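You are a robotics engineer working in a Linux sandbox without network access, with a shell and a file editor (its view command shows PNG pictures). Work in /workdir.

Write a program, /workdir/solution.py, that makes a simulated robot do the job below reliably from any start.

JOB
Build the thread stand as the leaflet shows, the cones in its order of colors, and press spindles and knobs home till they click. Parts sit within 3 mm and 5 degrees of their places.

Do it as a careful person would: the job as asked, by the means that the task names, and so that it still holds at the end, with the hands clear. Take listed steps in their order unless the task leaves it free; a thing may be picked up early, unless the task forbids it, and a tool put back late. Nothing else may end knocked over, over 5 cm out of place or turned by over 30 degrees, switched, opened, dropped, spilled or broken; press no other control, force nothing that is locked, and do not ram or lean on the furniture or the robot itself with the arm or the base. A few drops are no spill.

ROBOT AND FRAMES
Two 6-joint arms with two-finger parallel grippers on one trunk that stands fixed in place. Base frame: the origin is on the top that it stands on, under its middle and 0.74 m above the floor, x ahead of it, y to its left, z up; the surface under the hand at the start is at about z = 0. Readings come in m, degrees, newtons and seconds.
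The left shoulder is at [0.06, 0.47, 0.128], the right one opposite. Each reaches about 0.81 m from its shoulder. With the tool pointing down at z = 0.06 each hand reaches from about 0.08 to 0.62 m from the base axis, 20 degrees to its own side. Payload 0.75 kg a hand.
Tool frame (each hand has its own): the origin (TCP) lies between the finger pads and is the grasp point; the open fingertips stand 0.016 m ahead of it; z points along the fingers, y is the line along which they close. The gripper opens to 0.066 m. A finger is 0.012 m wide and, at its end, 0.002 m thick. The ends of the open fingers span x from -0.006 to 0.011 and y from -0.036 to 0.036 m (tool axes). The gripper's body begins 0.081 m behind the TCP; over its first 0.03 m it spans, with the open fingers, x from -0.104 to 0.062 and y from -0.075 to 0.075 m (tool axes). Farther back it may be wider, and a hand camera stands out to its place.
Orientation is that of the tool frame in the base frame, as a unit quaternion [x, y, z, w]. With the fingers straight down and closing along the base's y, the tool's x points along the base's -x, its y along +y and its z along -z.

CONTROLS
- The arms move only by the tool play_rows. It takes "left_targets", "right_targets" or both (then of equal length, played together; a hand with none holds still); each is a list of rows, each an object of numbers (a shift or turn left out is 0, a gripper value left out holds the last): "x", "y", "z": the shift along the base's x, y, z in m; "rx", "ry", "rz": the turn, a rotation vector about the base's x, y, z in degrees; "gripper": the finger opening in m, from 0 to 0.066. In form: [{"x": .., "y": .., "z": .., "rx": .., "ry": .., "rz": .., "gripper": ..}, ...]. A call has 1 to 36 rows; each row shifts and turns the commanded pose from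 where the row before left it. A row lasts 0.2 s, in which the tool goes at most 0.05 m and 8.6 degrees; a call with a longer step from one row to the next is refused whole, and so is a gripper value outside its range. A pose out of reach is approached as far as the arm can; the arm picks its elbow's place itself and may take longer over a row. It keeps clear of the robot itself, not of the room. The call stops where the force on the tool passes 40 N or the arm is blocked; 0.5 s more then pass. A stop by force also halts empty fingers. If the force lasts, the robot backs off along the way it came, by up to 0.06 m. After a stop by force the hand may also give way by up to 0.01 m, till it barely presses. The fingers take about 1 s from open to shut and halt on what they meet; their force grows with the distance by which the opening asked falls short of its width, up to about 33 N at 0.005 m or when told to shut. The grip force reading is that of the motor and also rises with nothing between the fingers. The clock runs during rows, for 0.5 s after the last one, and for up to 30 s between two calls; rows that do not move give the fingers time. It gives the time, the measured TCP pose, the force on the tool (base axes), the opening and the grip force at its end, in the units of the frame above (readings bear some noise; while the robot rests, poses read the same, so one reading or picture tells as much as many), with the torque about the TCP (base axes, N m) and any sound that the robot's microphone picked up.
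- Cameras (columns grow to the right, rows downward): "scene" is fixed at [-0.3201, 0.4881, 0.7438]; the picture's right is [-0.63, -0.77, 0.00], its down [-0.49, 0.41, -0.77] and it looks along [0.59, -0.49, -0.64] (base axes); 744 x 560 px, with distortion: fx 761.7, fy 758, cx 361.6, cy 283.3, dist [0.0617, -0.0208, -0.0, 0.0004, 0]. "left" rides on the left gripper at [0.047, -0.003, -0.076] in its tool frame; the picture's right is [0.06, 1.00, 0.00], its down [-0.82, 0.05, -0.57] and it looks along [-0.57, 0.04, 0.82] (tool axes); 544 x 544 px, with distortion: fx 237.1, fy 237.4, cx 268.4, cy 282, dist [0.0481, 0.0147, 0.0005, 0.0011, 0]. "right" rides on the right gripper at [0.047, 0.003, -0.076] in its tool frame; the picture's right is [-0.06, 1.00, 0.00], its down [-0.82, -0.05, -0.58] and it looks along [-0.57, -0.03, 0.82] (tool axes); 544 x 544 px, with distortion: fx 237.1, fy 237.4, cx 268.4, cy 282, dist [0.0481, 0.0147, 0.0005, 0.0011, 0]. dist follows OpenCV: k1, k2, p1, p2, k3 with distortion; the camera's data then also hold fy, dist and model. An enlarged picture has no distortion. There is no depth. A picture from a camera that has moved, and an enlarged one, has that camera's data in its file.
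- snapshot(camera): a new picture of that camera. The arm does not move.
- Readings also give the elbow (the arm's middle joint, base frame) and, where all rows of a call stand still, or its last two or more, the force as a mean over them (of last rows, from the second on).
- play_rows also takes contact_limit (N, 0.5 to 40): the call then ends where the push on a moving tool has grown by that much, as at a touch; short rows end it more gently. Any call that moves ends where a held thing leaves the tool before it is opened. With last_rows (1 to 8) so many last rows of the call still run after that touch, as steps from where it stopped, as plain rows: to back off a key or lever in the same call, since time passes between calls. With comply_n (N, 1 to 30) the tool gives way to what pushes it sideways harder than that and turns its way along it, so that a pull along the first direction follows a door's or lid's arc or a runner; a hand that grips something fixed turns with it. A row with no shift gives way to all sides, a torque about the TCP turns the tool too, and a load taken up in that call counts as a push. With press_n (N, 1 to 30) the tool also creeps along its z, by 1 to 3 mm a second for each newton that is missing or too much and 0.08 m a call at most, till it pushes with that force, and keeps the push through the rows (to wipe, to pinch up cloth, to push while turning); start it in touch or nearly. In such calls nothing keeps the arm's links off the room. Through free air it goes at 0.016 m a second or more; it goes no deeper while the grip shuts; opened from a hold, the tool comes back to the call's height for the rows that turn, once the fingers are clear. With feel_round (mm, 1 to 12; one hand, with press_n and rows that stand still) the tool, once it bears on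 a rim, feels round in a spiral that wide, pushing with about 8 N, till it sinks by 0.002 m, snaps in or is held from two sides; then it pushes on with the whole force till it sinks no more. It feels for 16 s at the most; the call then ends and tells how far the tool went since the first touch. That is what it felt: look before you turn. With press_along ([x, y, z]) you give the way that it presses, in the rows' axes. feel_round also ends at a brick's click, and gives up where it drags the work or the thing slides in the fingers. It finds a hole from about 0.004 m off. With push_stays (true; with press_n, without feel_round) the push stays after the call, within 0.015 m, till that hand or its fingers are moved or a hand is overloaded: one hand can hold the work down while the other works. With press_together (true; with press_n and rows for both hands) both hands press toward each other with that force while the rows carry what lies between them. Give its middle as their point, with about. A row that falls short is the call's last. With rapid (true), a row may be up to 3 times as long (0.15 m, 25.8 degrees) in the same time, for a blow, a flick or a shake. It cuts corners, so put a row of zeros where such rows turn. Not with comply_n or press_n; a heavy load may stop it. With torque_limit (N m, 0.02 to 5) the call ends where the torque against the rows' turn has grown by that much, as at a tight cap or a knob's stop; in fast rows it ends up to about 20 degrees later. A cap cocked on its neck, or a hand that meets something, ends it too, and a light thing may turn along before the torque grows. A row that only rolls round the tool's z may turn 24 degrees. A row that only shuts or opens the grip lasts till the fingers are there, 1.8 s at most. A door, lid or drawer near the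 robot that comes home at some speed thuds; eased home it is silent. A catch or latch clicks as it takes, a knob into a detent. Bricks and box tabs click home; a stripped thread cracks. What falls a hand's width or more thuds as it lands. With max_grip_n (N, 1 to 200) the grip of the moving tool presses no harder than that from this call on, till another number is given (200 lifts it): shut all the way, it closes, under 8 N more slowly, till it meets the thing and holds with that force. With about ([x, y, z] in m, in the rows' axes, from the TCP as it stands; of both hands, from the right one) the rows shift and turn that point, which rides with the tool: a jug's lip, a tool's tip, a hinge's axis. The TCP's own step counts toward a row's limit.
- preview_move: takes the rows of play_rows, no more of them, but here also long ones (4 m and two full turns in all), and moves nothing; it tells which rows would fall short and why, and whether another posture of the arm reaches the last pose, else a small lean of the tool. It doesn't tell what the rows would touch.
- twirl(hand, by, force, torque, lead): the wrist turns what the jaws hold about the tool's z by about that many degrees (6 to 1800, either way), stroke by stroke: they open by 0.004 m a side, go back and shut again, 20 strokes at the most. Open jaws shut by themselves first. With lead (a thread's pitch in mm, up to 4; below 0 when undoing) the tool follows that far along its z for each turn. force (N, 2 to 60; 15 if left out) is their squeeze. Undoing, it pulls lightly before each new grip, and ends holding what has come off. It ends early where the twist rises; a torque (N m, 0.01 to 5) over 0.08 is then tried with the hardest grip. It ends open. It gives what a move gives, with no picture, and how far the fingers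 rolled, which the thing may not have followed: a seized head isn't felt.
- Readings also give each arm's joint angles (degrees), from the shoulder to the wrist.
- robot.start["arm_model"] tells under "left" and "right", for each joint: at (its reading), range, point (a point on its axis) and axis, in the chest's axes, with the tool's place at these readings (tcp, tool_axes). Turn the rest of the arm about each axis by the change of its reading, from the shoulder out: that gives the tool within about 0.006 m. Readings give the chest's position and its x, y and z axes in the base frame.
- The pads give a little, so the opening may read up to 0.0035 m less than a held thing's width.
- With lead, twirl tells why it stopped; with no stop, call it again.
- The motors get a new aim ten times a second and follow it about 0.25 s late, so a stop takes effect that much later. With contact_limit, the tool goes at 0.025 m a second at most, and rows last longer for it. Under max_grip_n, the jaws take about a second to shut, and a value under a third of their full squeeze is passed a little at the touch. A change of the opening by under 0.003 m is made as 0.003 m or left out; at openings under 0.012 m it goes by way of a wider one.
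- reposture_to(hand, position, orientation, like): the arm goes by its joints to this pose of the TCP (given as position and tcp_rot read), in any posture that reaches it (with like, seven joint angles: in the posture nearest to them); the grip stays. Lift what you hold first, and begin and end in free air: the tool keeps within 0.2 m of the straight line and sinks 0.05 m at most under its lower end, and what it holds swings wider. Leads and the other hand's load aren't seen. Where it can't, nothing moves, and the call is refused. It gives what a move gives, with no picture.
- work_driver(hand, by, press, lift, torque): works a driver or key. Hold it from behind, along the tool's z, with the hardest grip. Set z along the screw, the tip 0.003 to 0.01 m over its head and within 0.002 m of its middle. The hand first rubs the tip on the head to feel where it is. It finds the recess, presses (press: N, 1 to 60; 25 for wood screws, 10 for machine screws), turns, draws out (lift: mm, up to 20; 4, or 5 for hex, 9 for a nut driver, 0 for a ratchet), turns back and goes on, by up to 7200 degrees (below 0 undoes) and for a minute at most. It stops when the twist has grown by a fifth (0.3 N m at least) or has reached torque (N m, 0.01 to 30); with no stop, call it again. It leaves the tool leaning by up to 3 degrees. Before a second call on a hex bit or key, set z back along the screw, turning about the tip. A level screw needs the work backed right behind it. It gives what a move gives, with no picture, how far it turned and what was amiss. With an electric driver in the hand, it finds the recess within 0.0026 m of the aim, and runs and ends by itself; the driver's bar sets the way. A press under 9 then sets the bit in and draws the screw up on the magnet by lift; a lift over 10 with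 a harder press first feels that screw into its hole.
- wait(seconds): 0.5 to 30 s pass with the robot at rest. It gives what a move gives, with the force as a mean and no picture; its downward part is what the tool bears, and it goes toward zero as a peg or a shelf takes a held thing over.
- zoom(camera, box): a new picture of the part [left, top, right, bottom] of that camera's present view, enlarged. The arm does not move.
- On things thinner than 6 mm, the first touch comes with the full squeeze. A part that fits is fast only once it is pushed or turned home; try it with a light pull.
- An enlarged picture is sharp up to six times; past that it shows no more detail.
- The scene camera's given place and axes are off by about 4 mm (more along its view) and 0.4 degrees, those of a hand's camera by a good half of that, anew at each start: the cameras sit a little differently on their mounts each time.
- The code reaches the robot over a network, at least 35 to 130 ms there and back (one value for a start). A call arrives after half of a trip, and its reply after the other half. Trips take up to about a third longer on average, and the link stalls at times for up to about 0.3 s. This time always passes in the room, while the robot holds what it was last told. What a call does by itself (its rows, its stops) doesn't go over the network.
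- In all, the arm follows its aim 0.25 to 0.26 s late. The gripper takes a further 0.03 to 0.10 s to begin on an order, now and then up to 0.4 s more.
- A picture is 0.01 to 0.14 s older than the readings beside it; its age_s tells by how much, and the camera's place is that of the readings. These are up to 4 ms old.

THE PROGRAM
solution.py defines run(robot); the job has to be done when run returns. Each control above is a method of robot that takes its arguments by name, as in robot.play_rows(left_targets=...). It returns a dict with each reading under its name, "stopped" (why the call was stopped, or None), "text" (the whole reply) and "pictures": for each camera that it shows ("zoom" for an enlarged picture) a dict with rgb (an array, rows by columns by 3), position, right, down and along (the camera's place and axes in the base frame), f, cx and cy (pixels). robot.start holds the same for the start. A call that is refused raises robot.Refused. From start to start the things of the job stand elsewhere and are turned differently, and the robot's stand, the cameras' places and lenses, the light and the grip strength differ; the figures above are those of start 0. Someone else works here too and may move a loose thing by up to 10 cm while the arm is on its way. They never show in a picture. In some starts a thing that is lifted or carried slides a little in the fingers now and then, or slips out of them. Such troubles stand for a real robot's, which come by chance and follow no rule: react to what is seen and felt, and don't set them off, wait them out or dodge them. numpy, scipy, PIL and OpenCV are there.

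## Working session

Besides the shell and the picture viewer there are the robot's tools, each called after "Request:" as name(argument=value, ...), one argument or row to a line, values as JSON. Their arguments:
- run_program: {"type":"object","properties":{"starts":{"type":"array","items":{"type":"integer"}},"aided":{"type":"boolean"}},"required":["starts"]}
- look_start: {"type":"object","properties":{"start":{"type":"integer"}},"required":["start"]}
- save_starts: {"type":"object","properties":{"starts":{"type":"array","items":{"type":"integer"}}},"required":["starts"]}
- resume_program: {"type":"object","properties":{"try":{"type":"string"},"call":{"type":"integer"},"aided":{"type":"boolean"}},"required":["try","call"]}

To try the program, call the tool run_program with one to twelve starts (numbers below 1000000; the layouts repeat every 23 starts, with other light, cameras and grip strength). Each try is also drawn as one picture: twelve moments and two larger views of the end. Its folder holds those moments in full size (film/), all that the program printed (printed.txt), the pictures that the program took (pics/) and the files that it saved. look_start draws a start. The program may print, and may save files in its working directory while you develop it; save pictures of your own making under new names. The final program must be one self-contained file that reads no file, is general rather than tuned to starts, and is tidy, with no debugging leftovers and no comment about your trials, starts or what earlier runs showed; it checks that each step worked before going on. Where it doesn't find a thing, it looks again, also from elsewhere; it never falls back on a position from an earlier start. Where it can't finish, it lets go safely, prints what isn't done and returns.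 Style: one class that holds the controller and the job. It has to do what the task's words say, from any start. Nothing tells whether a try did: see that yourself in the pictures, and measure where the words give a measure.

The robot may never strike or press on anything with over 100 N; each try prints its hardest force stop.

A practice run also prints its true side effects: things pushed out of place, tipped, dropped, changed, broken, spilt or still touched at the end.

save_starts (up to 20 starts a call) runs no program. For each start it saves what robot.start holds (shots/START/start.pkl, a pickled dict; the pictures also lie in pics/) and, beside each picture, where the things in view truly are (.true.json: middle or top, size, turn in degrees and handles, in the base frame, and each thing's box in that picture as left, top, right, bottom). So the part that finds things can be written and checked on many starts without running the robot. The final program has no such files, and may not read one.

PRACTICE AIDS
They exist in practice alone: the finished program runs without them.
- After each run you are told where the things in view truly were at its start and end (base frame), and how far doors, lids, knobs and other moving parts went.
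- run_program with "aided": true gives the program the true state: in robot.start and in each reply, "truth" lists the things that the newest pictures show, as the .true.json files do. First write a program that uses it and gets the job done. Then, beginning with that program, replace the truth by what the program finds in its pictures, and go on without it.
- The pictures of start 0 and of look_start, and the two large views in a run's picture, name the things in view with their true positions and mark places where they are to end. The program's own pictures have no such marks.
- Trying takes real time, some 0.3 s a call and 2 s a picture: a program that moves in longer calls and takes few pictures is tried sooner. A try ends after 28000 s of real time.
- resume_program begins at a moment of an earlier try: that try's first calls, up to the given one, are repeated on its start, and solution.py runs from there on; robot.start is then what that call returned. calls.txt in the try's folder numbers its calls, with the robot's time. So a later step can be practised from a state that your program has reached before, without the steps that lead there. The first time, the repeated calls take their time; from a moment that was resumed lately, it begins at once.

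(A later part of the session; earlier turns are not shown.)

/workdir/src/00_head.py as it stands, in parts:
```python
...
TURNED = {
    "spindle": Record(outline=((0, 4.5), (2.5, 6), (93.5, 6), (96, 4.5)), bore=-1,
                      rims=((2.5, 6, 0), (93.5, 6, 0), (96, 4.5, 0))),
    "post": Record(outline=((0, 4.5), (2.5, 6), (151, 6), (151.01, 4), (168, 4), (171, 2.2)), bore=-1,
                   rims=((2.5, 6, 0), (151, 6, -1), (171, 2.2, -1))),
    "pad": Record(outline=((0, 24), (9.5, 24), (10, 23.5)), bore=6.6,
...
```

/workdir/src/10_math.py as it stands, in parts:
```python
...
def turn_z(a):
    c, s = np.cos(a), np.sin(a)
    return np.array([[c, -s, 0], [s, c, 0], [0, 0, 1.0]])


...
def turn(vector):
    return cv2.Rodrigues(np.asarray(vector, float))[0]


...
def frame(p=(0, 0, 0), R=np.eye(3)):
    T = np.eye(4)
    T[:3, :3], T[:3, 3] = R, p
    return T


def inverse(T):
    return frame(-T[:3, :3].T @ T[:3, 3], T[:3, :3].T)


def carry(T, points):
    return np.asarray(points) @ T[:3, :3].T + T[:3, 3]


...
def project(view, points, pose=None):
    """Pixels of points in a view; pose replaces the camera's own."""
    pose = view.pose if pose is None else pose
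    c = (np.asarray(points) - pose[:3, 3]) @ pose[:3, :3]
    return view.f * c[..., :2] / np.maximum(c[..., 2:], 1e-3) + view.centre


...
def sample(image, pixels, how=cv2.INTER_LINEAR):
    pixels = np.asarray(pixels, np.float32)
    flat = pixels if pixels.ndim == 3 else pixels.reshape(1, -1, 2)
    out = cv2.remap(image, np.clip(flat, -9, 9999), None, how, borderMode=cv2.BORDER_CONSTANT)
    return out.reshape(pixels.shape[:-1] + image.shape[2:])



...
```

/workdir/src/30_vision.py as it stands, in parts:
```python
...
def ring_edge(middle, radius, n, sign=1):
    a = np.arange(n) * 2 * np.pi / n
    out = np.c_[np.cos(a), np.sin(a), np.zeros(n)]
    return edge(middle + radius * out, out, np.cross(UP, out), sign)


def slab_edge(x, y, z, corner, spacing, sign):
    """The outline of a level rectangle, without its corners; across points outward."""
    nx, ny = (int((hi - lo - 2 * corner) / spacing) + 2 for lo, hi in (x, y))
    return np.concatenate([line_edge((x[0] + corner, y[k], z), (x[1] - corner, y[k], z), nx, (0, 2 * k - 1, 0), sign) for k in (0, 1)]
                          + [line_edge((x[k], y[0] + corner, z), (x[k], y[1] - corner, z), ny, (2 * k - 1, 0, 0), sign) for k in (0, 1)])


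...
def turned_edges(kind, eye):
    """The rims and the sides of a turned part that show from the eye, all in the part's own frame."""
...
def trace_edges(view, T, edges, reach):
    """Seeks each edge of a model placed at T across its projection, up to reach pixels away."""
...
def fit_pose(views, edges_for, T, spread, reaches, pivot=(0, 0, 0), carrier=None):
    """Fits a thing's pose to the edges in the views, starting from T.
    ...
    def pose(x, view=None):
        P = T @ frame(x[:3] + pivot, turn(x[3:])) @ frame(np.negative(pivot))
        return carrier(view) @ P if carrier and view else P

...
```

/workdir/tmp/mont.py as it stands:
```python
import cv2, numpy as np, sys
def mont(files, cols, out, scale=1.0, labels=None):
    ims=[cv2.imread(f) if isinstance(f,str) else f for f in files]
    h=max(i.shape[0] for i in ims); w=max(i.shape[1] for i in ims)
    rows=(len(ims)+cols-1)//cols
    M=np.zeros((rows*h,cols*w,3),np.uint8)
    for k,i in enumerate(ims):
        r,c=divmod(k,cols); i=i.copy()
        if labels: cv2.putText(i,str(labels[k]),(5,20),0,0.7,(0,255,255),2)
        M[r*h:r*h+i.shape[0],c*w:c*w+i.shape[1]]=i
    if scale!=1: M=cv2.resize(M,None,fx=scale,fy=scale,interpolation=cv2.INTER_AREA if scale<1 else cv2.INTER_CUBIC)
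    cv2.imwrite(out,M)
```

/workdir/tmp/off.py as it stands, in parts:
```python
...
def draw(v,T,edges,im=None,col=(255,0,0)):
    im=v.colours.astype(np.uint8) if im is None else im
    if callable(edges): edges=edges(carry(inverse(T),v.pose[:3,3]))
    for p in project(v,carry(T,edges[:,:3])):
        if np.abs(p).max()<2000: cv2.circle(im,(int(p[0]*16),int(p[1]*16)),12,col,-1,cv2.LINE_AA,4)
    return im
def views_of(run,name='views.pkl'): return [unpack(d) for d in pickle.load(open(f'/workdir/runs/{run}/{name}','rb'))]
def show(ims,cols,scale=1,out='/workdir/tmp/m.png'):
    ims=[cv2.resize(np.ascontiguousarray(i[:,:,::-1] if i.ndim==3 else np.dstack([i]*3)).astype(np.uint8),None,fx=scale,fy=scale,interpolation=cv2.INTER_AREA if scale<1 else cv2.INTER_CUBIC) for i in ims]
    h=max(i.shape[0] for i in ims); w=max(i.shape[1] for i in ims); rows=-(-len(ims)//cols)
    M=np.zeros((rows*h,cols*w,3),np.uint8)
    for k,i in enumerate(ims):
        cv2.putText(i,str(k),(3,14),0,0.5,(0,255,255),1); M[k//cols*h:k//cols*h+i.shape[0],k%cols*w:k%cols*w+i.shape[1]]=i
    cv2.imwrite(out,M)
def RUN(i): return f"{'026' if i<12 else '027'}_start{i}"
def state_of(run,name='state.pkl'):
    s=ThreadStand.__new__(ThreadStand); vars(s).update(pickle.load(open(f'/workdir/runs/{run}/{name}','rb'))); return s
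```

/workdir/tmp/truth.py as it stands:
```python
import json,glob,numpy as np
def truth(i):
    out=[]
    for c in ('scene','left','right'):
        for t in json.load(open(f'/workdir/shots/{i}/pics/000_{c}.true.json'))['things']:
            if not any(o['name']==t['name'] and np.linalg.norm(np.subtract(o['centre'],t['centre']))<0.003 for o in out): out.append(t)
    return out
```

View /workdir/tmp/m.png

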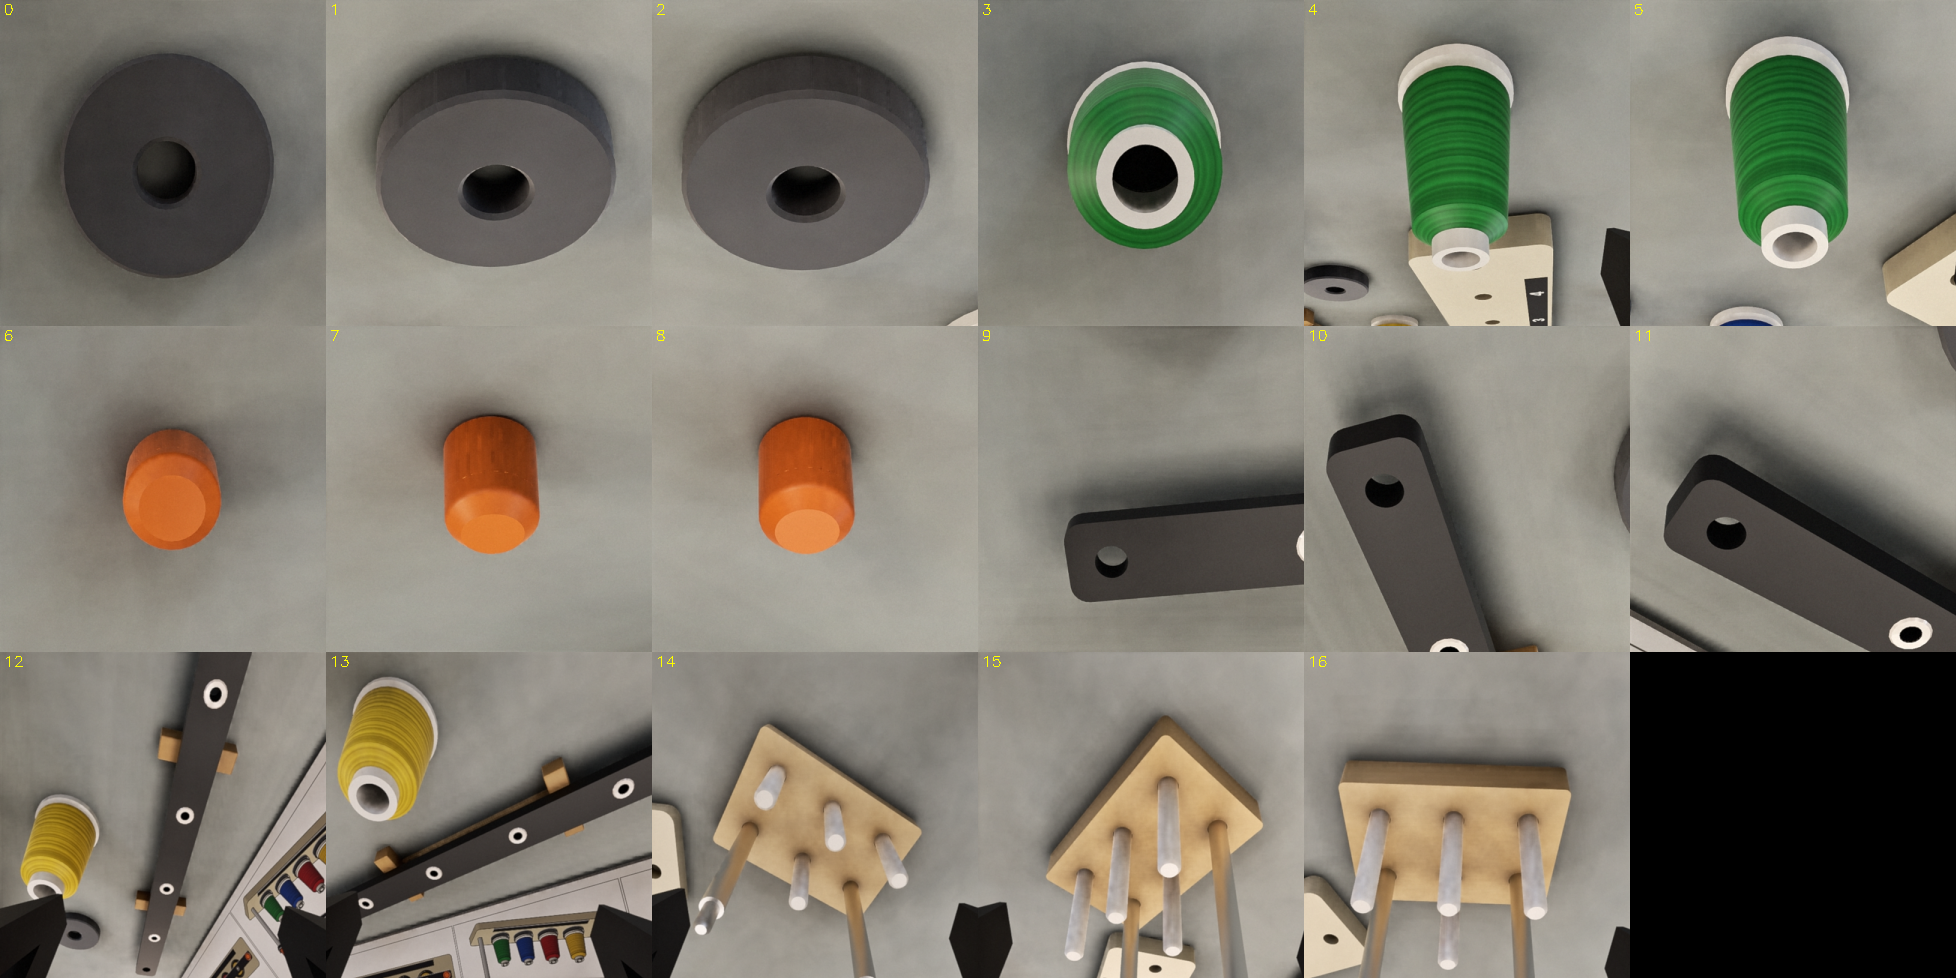

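View /workdir/runs/028_start0/film.png

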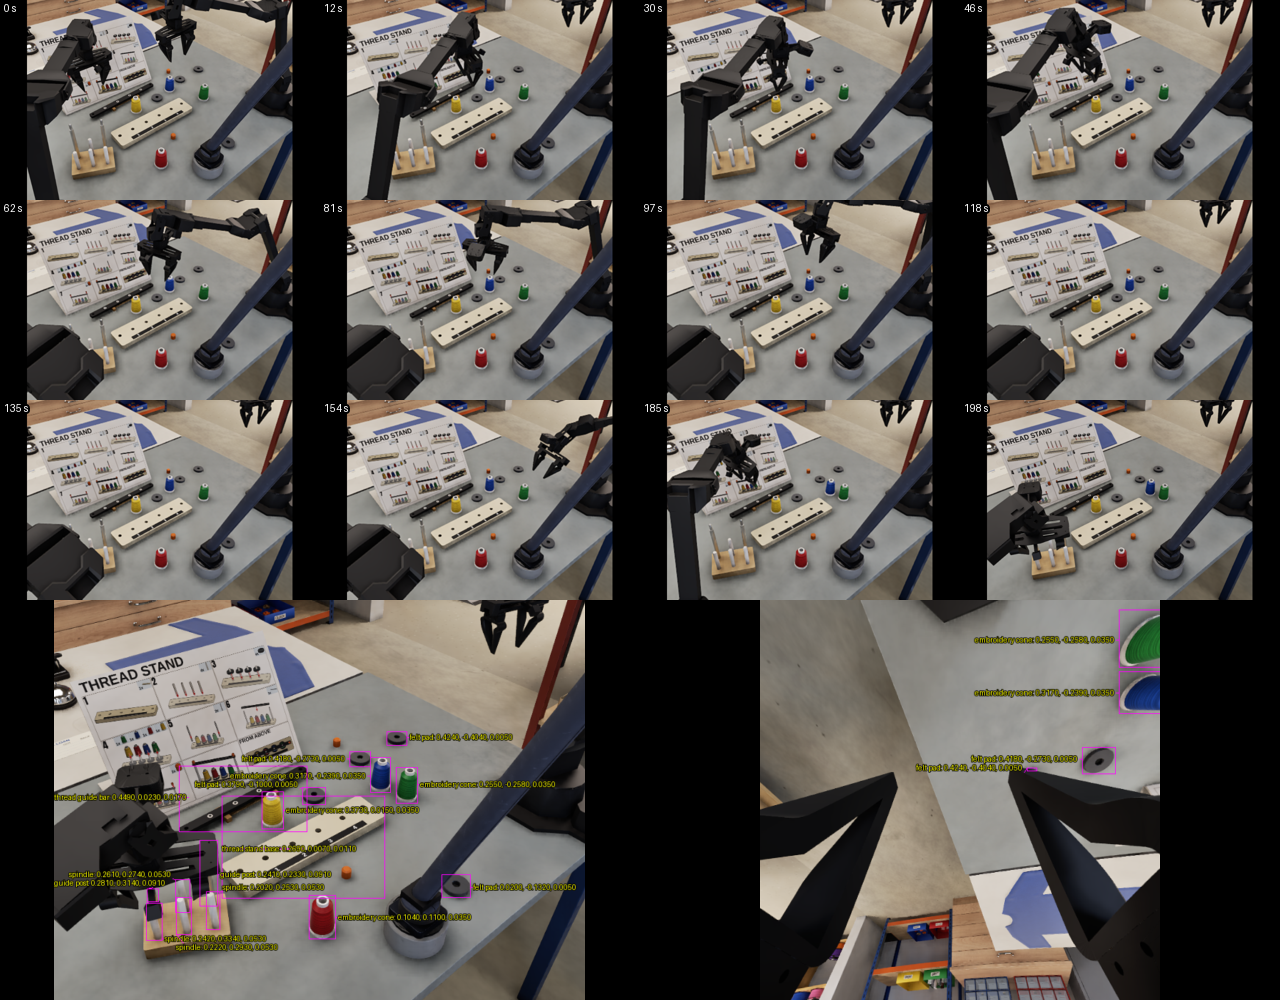

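```bash
cd /workdir
cat > tmp/a.py <<'E'
exec(open('/workdir/tmp/off.py').read())
vs=views_of('028_start0'); v13=views_of('013_start0')
s=state_of('028_start0')
b=carry(s.base,(0,-.006,0)); a=np.arctan2(b[1],b[0])-np.arctan2(.007,.269); P=lambda *p: turn_z(a)@np.array(p,float)
TURNED['pad']=Record(outline=((0,23.2),(1,24),(9,24),(10,23.2)),bore=6.6,rims=((0.5,24,1),(9,24,0),(10,23,0),(10,7.7,0),(9,6.6,0)))
TURNED['cone']=Record(outline=((0,22),(4,22),(4.01,19.5),(56,16.5),(63,10),(70,10)),bore=6.5,rims=((0,22,-1),(4,22,0),(4,19.5,1),(56,16.5,0),(63,10,-1),(70,10,0),(70,6.5,1)))
TURNED['knob']=Record(outline=((0,9),(16,9),(20,6)),bore=-1,rims=((0,9,0),(16,9,0),(20,6,0)))
ims=[]
for kind,views,p in (('pad',vs[0:3],P(.418,-.273,0)),('cone',vs[3:6],P(.255,-.258,0)),('knob',vs[6:9],P(.499,-.273,0))):
    T=frame(p)
    f=fit_pose(views,lambda e:turned_edges(kind,e),T,(.004,.004,.002,0,0,0),(.004,.002,.001,.0006,.0004)); print(kind,f.share,(f.pose[:3,3]-p)*1e3)
    for v in views:
        g=fit_pose([v],lambda e:turned_edges(kind,e),f.pose,(.001,.001,.0005,0,0,0),(.001,.0006,.0004)); print('   ',g.share,(g.pose[:3,3]-p)*1e3)
        ims.append(draw(v,g.pose,lambda e:turned_edges(kind,e)))
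show(ims,3,1.0)
E
python3 tmp/a.py
```

```text
pad 0.3865168539325843 [-0.2   0.52 -0.89]
    0.4652777777777778 [ 0.77  1.1  -1.29]
    0.7218543046357616 [ 0.46  0.7  -1.4 ]
    0.7133333333333334 [-0.07  1.15 -1.57]
cone 0.23385939741750358 [ 1.68  0.9  -0.79]
    0.42543859649122806 [1.71 0.94 0.05]
    0.5256410256410257 [ 0.45  1.16 -0.98]
    0.46638655462184875 [ 1.78  0.45 -0.58]
knob 0.3292307692307692 [ 0.79  1.24 -1.7 ]
    0.8157894736842105 [ 1.32  1.33 -1.31]
    0.5904761904761905 [ 0.78  1.05 -1.97]
    0.6226415094339622 [ 0.84  1.4  -1.85]
```

View /workdir/tmp/m.png

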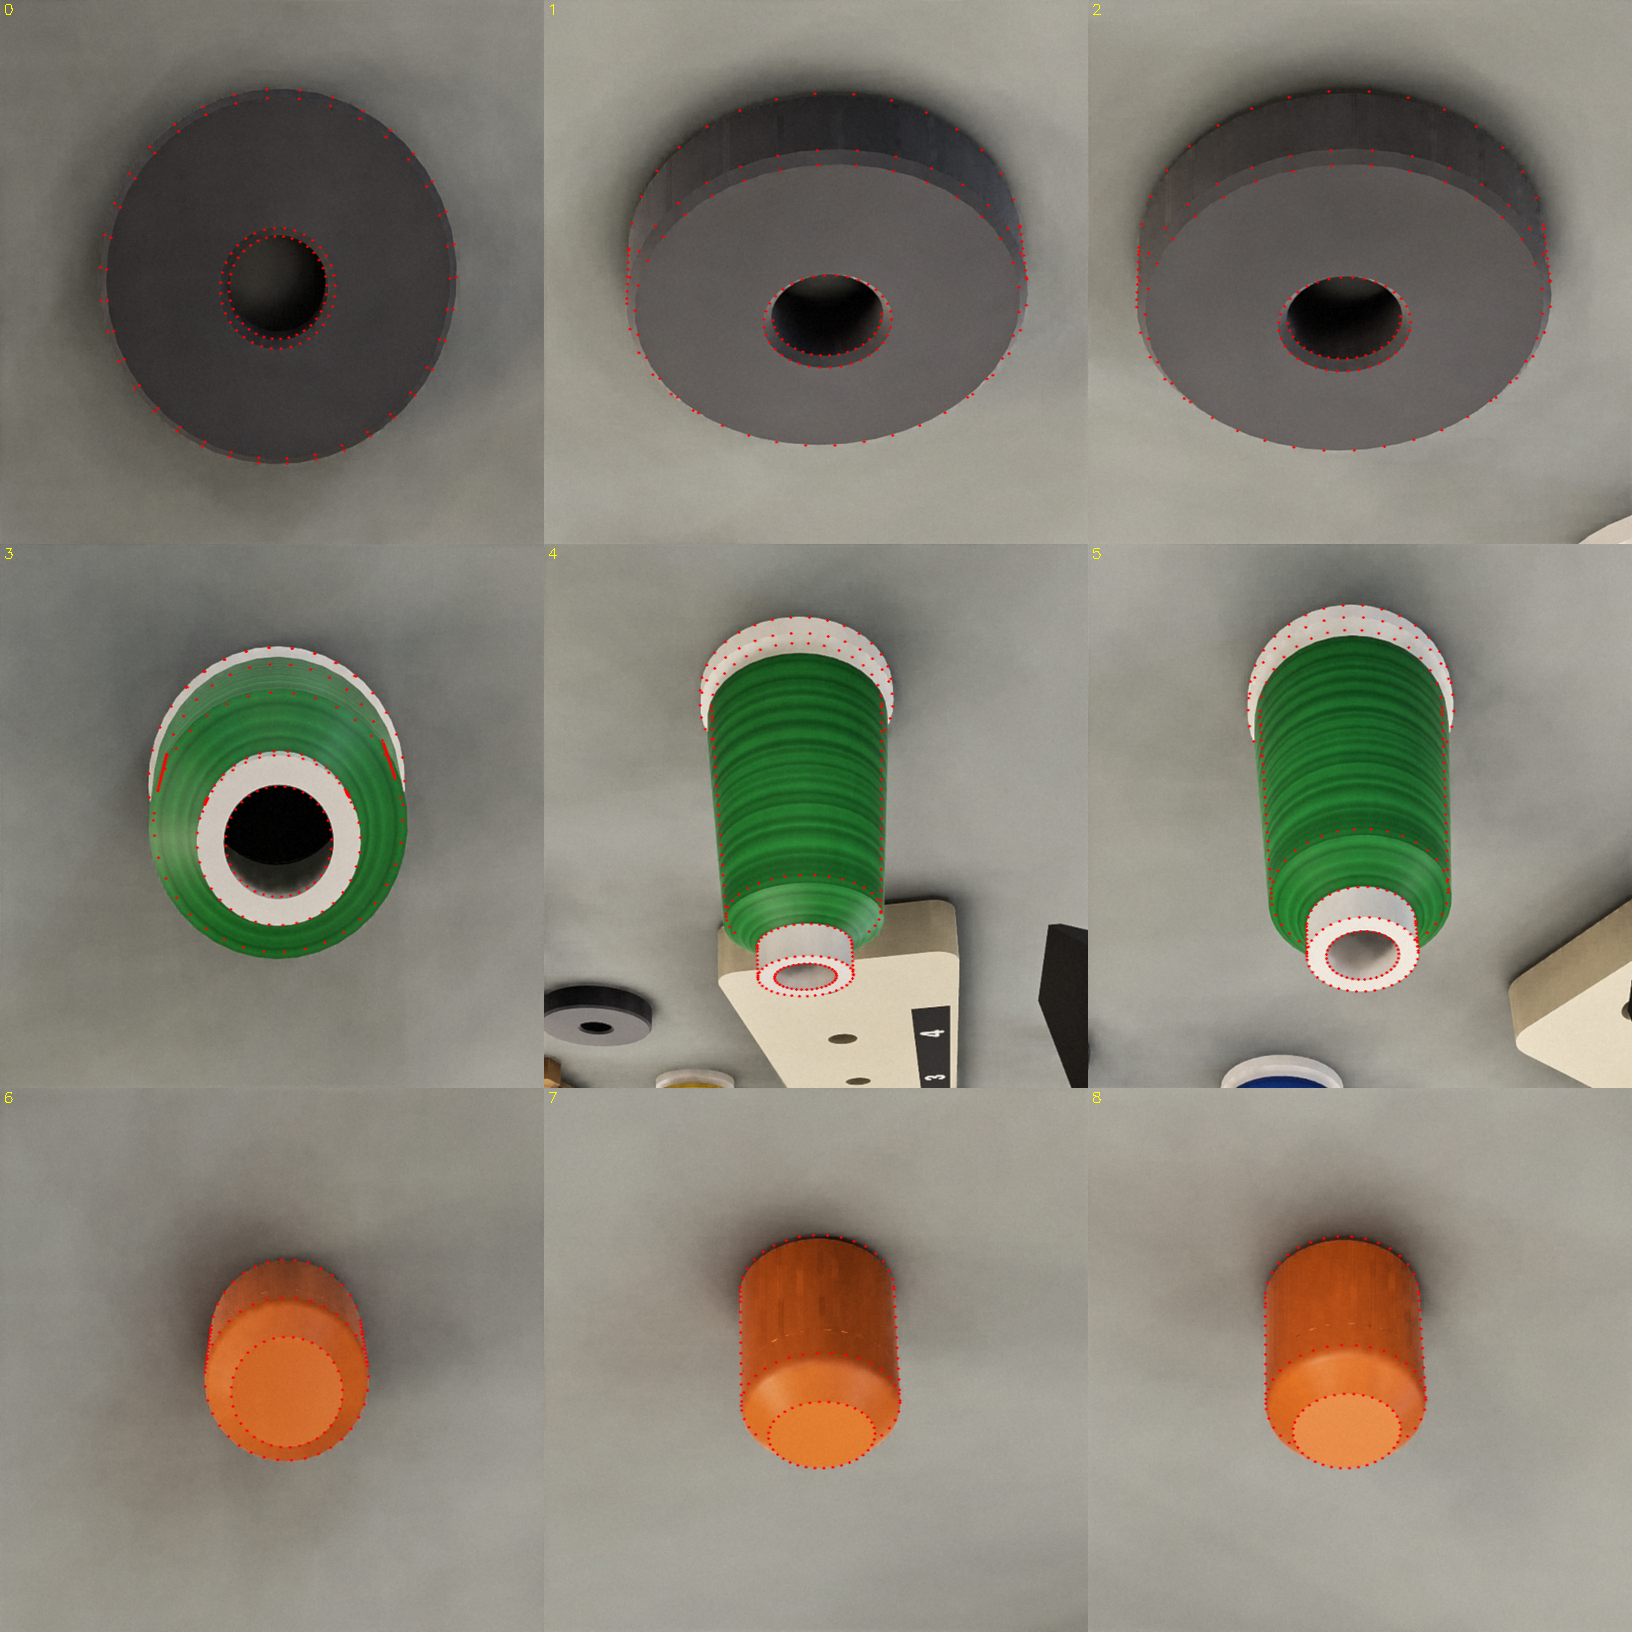

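```bash
cd /workdir && cat > tmp/dims.py <<'E'
exec(open('/workdir/tmp/off.py').read())
vs=views_of('028_start0'); v13=views_of('013_start0')
s=state_of('028_start0')
b=carry(s.base,(0,-.006,0)); a=np.arctan2(b[1],b[0])-np.arctan2(.007,.269); P=lambda *p: turn_z(a)@np.array(p,float)
M={'pad':(lambda d:Record(outline=((0,23),(d[0],24),(d[1],24),(10,d[2])),bore=d[5],rims=((d[0],24,1),(d[1],24,0),(10,d[2],0),(10,d[3],0),(d[4],d[5],0))),[.8,9,23,7.7,9,6.6]),
'cone':(lambda d:Record(outline=((0,d[0]),(d[1],d[0]),(d[2],d[3]),(d[4],d[5]),(d[6],d[7]),(70,d[7])),bore=d[8],rims=((0,d[0],-1),(d[1],d[0],0),(d[2],d[3],1),(d[4],d[5],0),(d[6],d[7],-1),(70,d[7],0),(70,d[8],1))),[22,3.5,6,20.5,57,17,63,10,6.6]),
'knob':(lambda d:Record(outline=((0,9),(d[0],9),(20,d[1])),bore=-1,rims=((d[2],9,0),(d[0],9,0),(20,d[1],0))),[16.5,6,0])}
ims=[]
for kind,views,p in (('pad',vs[0:3]+v13[:1],P(.418,-.273,0)),('cone',vs[3:6]+v13[1:2],P(.255,-.258,0)),('knob',vs[6:9]+v13[2:3],P(.499,-.273,0))):
    mk,d=M[kind]; d=np.array(d,float); TURNED[kind]=mk(d)
    Ts=[fit_pose([v],lambda e:turned_edges(kind,e),frame(p),(.004,.004,.002,0,0,0),(.004,.002,.001,.0006)).pose for v in views]
    for reach in (7,5,3,2.5,2):
        obs=[]
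        for v,T in zip(views,Ts):
            TURNED[kind]=mk(d); eye=carry(inverse(T),v.pose[:3,3]); E=turned_edges(kind,eye)
            tr=trace_edges(v,T,E,reach)
            # derivative of each model point wrt dims: nearest point in the changed model
            D=[]
            for k in range(len(d)):
                dd=d.copy(); dd[k]+=0.01; TURNED[kind]=mk(dd); E2=turned_edges(kind,eye)[:,:3]
                diff=E2[None]-tr.points[:,None]; j=np.linalg.norm(diff,axis=2).argmin(1); g=diff[np.arange(len(j)),j]/0.01
                g[np.linalg.norm(g,axis=1)>0.003]=0; D.append(g)
            obs.append((v,T,tr,np.array(D)))
        def res(x):
            out=[x[:len(d)]/2]
            for i,(v,T,tr,D) in enumerate(obs):
                pts=tr.points+np.tensordot(x[:len(d)],D,1)+x[len(d)+3*i:][:3]/1000
                out.append(((project(v,carry(T,pts))-tr.pixels)*tr.normal).sum(1))
            return np.concatenate(out)
        r=least_squares(res,np.zeros(len(d)+3*len(views)),loss='cauchy',f_scale=0.5)
        d=d+r.x[:len(d)]; Ts=[T@frame(r.x[len(d)+3*i:][:3]/1000) for i,T in enumerate(Ts)]
    TURNED[kind]=mk(d); print(kind,d,np.median(abs(r.fun)))
    for v,T in zip(views,Ts):
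        g=fit_pose([v],lambda e:turned_edges(kind,e),T,(.001,.001,.002,0,0,0),(.001,.0006,.0004)); print('   %.2f'%g.share,(g.pose[:3,3]-p)*1e3)
        ims.append(draw(v,g.pose,lambda e:turned_edges(kind,e)))
show(ims[4:8],2,1.0)
E
python3 tmp/dims.py
```

```text
pad [ 0.07  8.98 22.98  7.77  8.97  6.77] 0.12547258383283727
   0.64 [ 0.78  1.1  -1.3 ]
   0.79 [ 0.57  0.73 -1.57]
   0.75 [-0.05  1.25 -1.7 ]
   0.68 [ 1.    1.24 -1.52]
cone [21.96  4.1   7.9  20.65 58.   16.92 63.    9.96  6.72] 0.1501227103723733
   0.92 [1.66 0.94 0.66]
   0.89 [ 0.39  0.82 -0.83]
   0.88 [ 1.62  0.33 -0.42]
   0.86 [1.72 1.51 0.02]
knob [16.65  5.99  0.58] 0.1968741728315884
   0.84 [ 1.27  1.33 -1.39]
   0.79 [ 0.69  1.01 -1.9 ]
   0.81 [ 0.83  1.39 -1.84]
   0.79 [ 1.63  1.38 -1.63]
```

View /workdir/tmp/m.png

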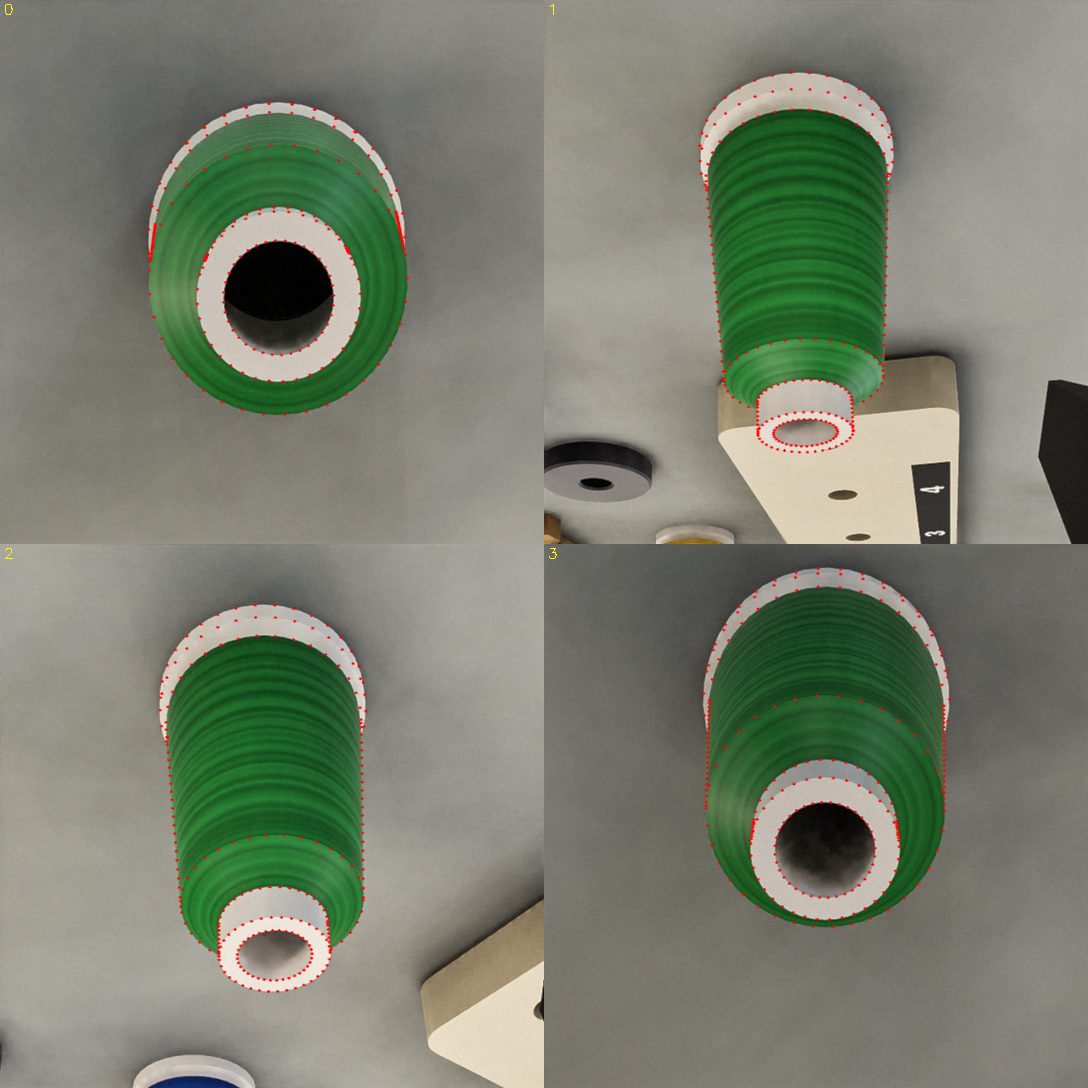

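```bash
cd /workdir && cat > tmp/dims2.py <<'E'
exec(open('/workdir/tmp/off.py').read())
vs=views_of('028_start0'); v13=views_of('013_start0')
s=state_of('028_start0')
b=carry(s.base,(0,-.006,0)); a=np.arctan2(b[1],b[0])-np.arctan2(.007,.269); P=lambda *p: turn_z(a)@np.array(p,float)
def bar(d):
    E=[slab_edge((-d[0],d[0]),(-d[1],d[1]),9,5,4,0)]+[ring_edge((x*d[2],0,9),d[3],20,1) for x in(-1,1)]
    E+=[ring_edge((x,0,9+d[6]),r,16,sg) for x in (-93,-31,31,93) for r,sg in((d[4],-1),(d[5],1))]
    E=np.concatenate(E); E[:,:3]/=1000; return E
def rack(d):
    E=slab_edge((-d[0],d[0]),(-d[1],d[1]),d[2],6,4,0); E[:,:3]/=1000
    return np.concatenate([E])
ims=[]
for mk,d,views,T0 in ((bar,[160,11,148,4.4,5,2.5,0.3],vs[9:14]+v13[3:4],frame(P(.449,.023,.012),turn_z(np.radians(-87)+a))),(rack,[68,45,24],vs[14:17]+v13[4:5],frame(P(.2415,.2835,0),turn_z(np.radians(-117)+a)))):
    d=np.array(d,float)
    T=fit_pose(views,lambda e:mk(d),T0,(.004,.004,.001,0,0,.02),(.004,.002,.001,.0006)).pose
    Ts=[T]*len(views)
    for reach in (9,7,5,3,2.5,2):
        obs=[]
        for v,T in zip(views,Ts):
            E=mk(d); tr=trace_edges(v,T,E,reach); j=np.linalg.norm(E[None,:,:3]-tr.points[:,None],axis=2).argmin(1)
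            D=[]
            for k in range(len(d)):
                dd=d.copy(); dd[k]+=0.0001; E2=mk(dd)
                if len(E2)!=len(E): dd[k]-=.0002; E2=2*E-mk(dd)
                D.append((E2-E)[j,:3]/0.0001)
            obs.append((v,T,tr,np.array(D)))
        def res(x):
            out=[x[:len(d)]/2,x[len(d):-1]/0.4]
            for i,(v,T,tr,D) in enumerate(obs):
                pts=(tr.points+np.tensordot(x[:len(d)],D,1))@turn_z(x[-1]/100).T+x[len(d)+3*i:][:3]/1000
                out.append(((project(v,carry(T,pts))-tr.pixels)*tr.normal).sum(1))
            return np.concatenate(out)
        r=least_squares(res,np.zeros(len(d)+3*len(views)+1),loss='cauchy',f_scale=0.5)
        d=d+r.x[:len(d)]; Ts=[T@frame(r.x[len(d)+3*i:][:3]/1000,turn_z(r.x[-1]/100)) for i,T in enumerate(Ts)]
    print(d,np.median(abs(r.fun)),[(inverse(T0)@T)[:3,3]*1e3 for T in Ts])
    for v,T in zip(views,Ts): ims.append(draw(v,T,mk(d)))
    if mk is bar: TB=Ts[3]
def rect(v,T,z,x,y,step):
    g=np.stack(np.broadcast_arrays(np.arange(*x,step)[None,:],np.arange(*y,step)[:,None],z),-1)
    im=sample(v.colours,project(v,carry(T,g))).astype(np.uint8).copy()
    for k in np.arange(-200,200,10):
        c=int((k/1000-x[0])/step); r=int((k/1000-y[0])/step)
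        cv2.line(im,(c,0),(c,6 if k%50 else 14),(255,0,0),1); cv2.line(im,(0,r),(6 if k%50 else 14,r),(255,0,0),1)
    return im
show([ims[1],ims[3],ims[8],np.concatenate([rect(vs[k],TB,z,(-.09,.09),(-.03,.03),0.00033) for k,z in((12,0.0),(13,0.0),(13,.009))])],2,1.0)
E
python3 tmp/dims2.py
```

```text
[159.89  11.   147.89   4.47   5.52   2.87   0.1 ] 0.09415024082824883 [array([-1.17,  0.25, -0.77]), array([-0.61, -0.1 , -0.9 ]), array([-0.69, -0.15, -1.05]), array([-0.98,  1.64,  1.44]), array([-1.51,  1.65,  0.79]), array([-1.24,  0.54, -0.77])]
[67.11 44.14 24.57] 0.06839915686265782 [array([-0.65, -0.04, -0.51]), array([0.09, 1.02, 0.59]), array([-0.83,  0.47,  0.17]), array([-0.39,  0.16, -0.54])]
```

View /workdir/tmp/m.png

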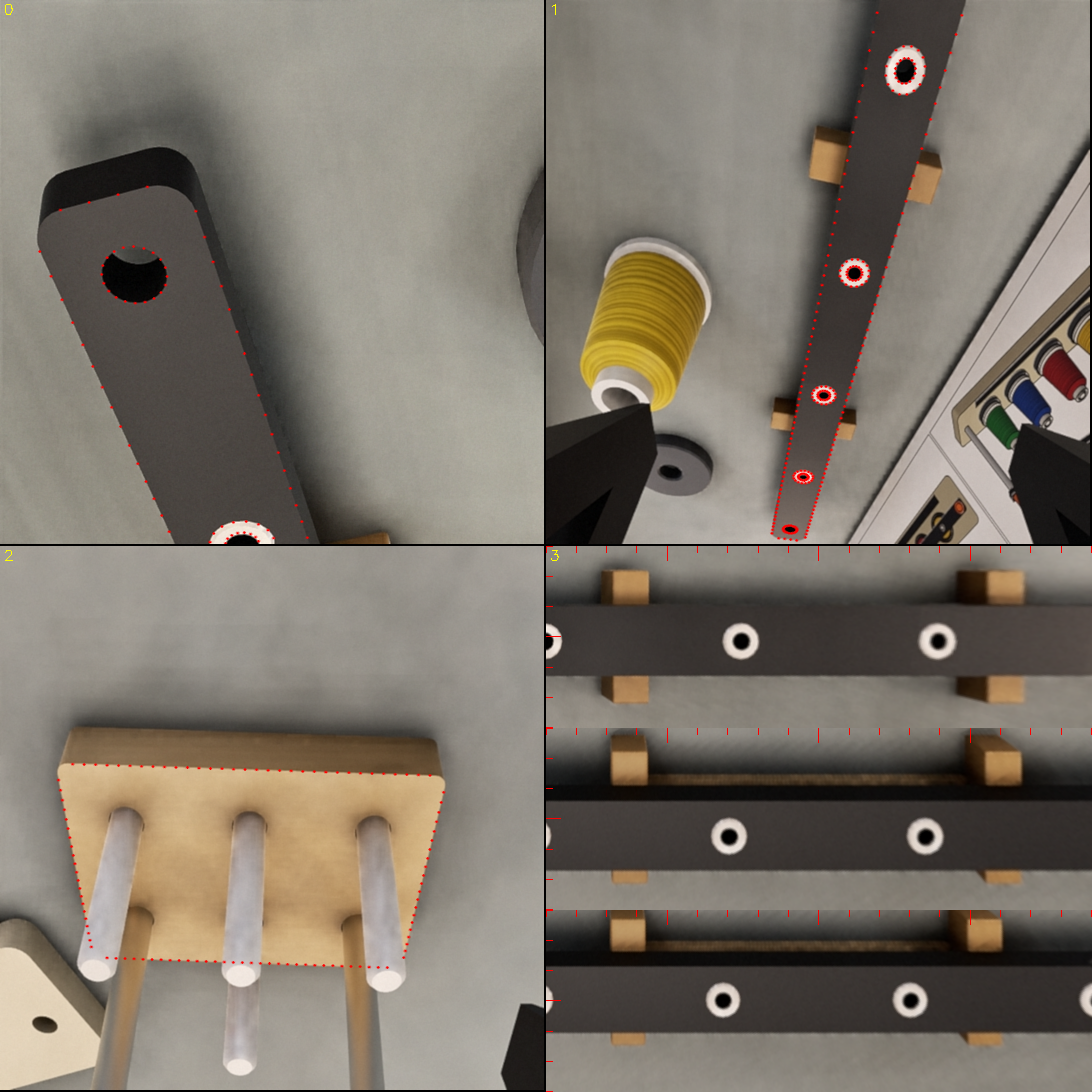

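```bash
cd /workdir && cat > tmp/a.py <<'E'
exec(open('/workdir/tmp/off.py').read())
vs=views_of(RUN(0))
show([vs[4].rgb,vs[9].rgb,vs[11].rgb],3,1.3)
E
python3 tmp/a.py
```

```text
(no output)
```

View /workdir/tmp/m.png

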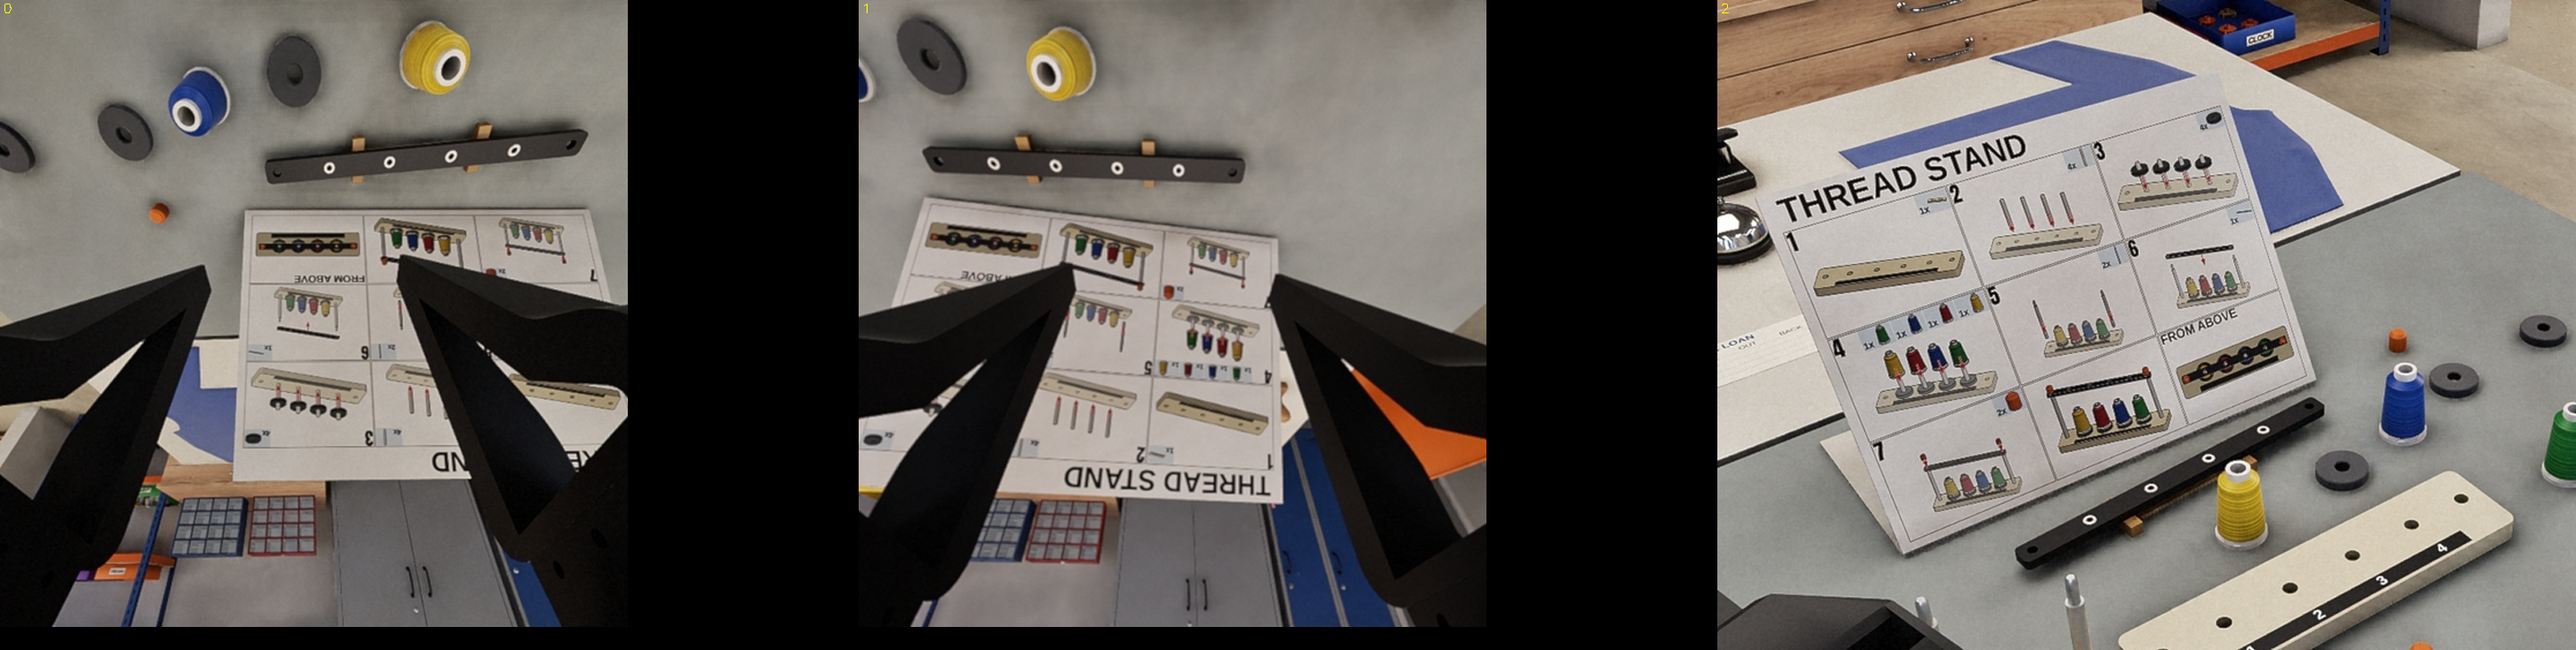

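```bash
cd /workdir && cat > tmp/a.py <<'E'
exec(open('/workdir/tmp/off.py').read())
vs=views_of(RUN(0)); k=1.1544
obs=[(vs[4],(1,0),(245,210)),(vs[4],(-1,0),(590,209)),(vs[4],(1,1),(233,481)),(vs[9],(1,0),(66.3,198)),(vs[9],(-1,0),(418.3,239)),(vs[9],(-1,1),(424.3,504)),
 (vs[11],(-1,0),(1905-1717.3,554)),(vs[11],(1,0),(2316-1717.3,383)),(vs[11],(1,1),(2219-1717.3,73))]
def T(x): return frame((x[0],x[1],x[6]),turn_z(x[2])@turn([x[3],0,0]))
def res(x): return np.concatenate([(project(v,carry(T(x),(a*x[4]/2,b*x[5],0)))-np.array(p)/k)*(0.3 if v.camera=='scene' else 1) for v,(a,b),p in obs])
r=least_squares(res,[.52,.03,-1.57,1.0,.43,.3,0]); print(r.x*1000,np.degrees(r.x[2:4]),r.fun)
x=r.x
def rect(v):
    g=np.stack(np.broadcast_arrays(np.arange(-.23,.23,.0005)[None,:],np.arange(.33,-.02,-.0005)[:,None],0),-1)
    im=sample(v.colours,project(v,carry(T(x),g)),cv2.INTER_CUBIC).clip(0,255).astype(np.uint8).copy()
    for k in np.arange(-200,330,10):
        c=int((k/1000+.23)/.0005); r=int((.33-k/1000)/.0005)
        cv2.line(im,(c,0),(c,6 if k%50 else 14),(255,0,0),1); cv2.line(im,(0,r),(6 if k%50 else 14,r),(255,0,0),1)
    return im
show([rect(vs[9]),rect(vs[11])],2,1)
E
python3 tmp/a.py
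```

```text
[  516.73    30.71 -1632.25  1028.79   426.94   306.47     0.12] [-93.52  58.95] [ 0.05  1.43 -0.07  1.58  0.52  1.79  2.08 -1.19  2.54 -0.74 -0.76 -2.06  2.77 -0.43  4.39 -1.03  3.48 -1.9 ]
```

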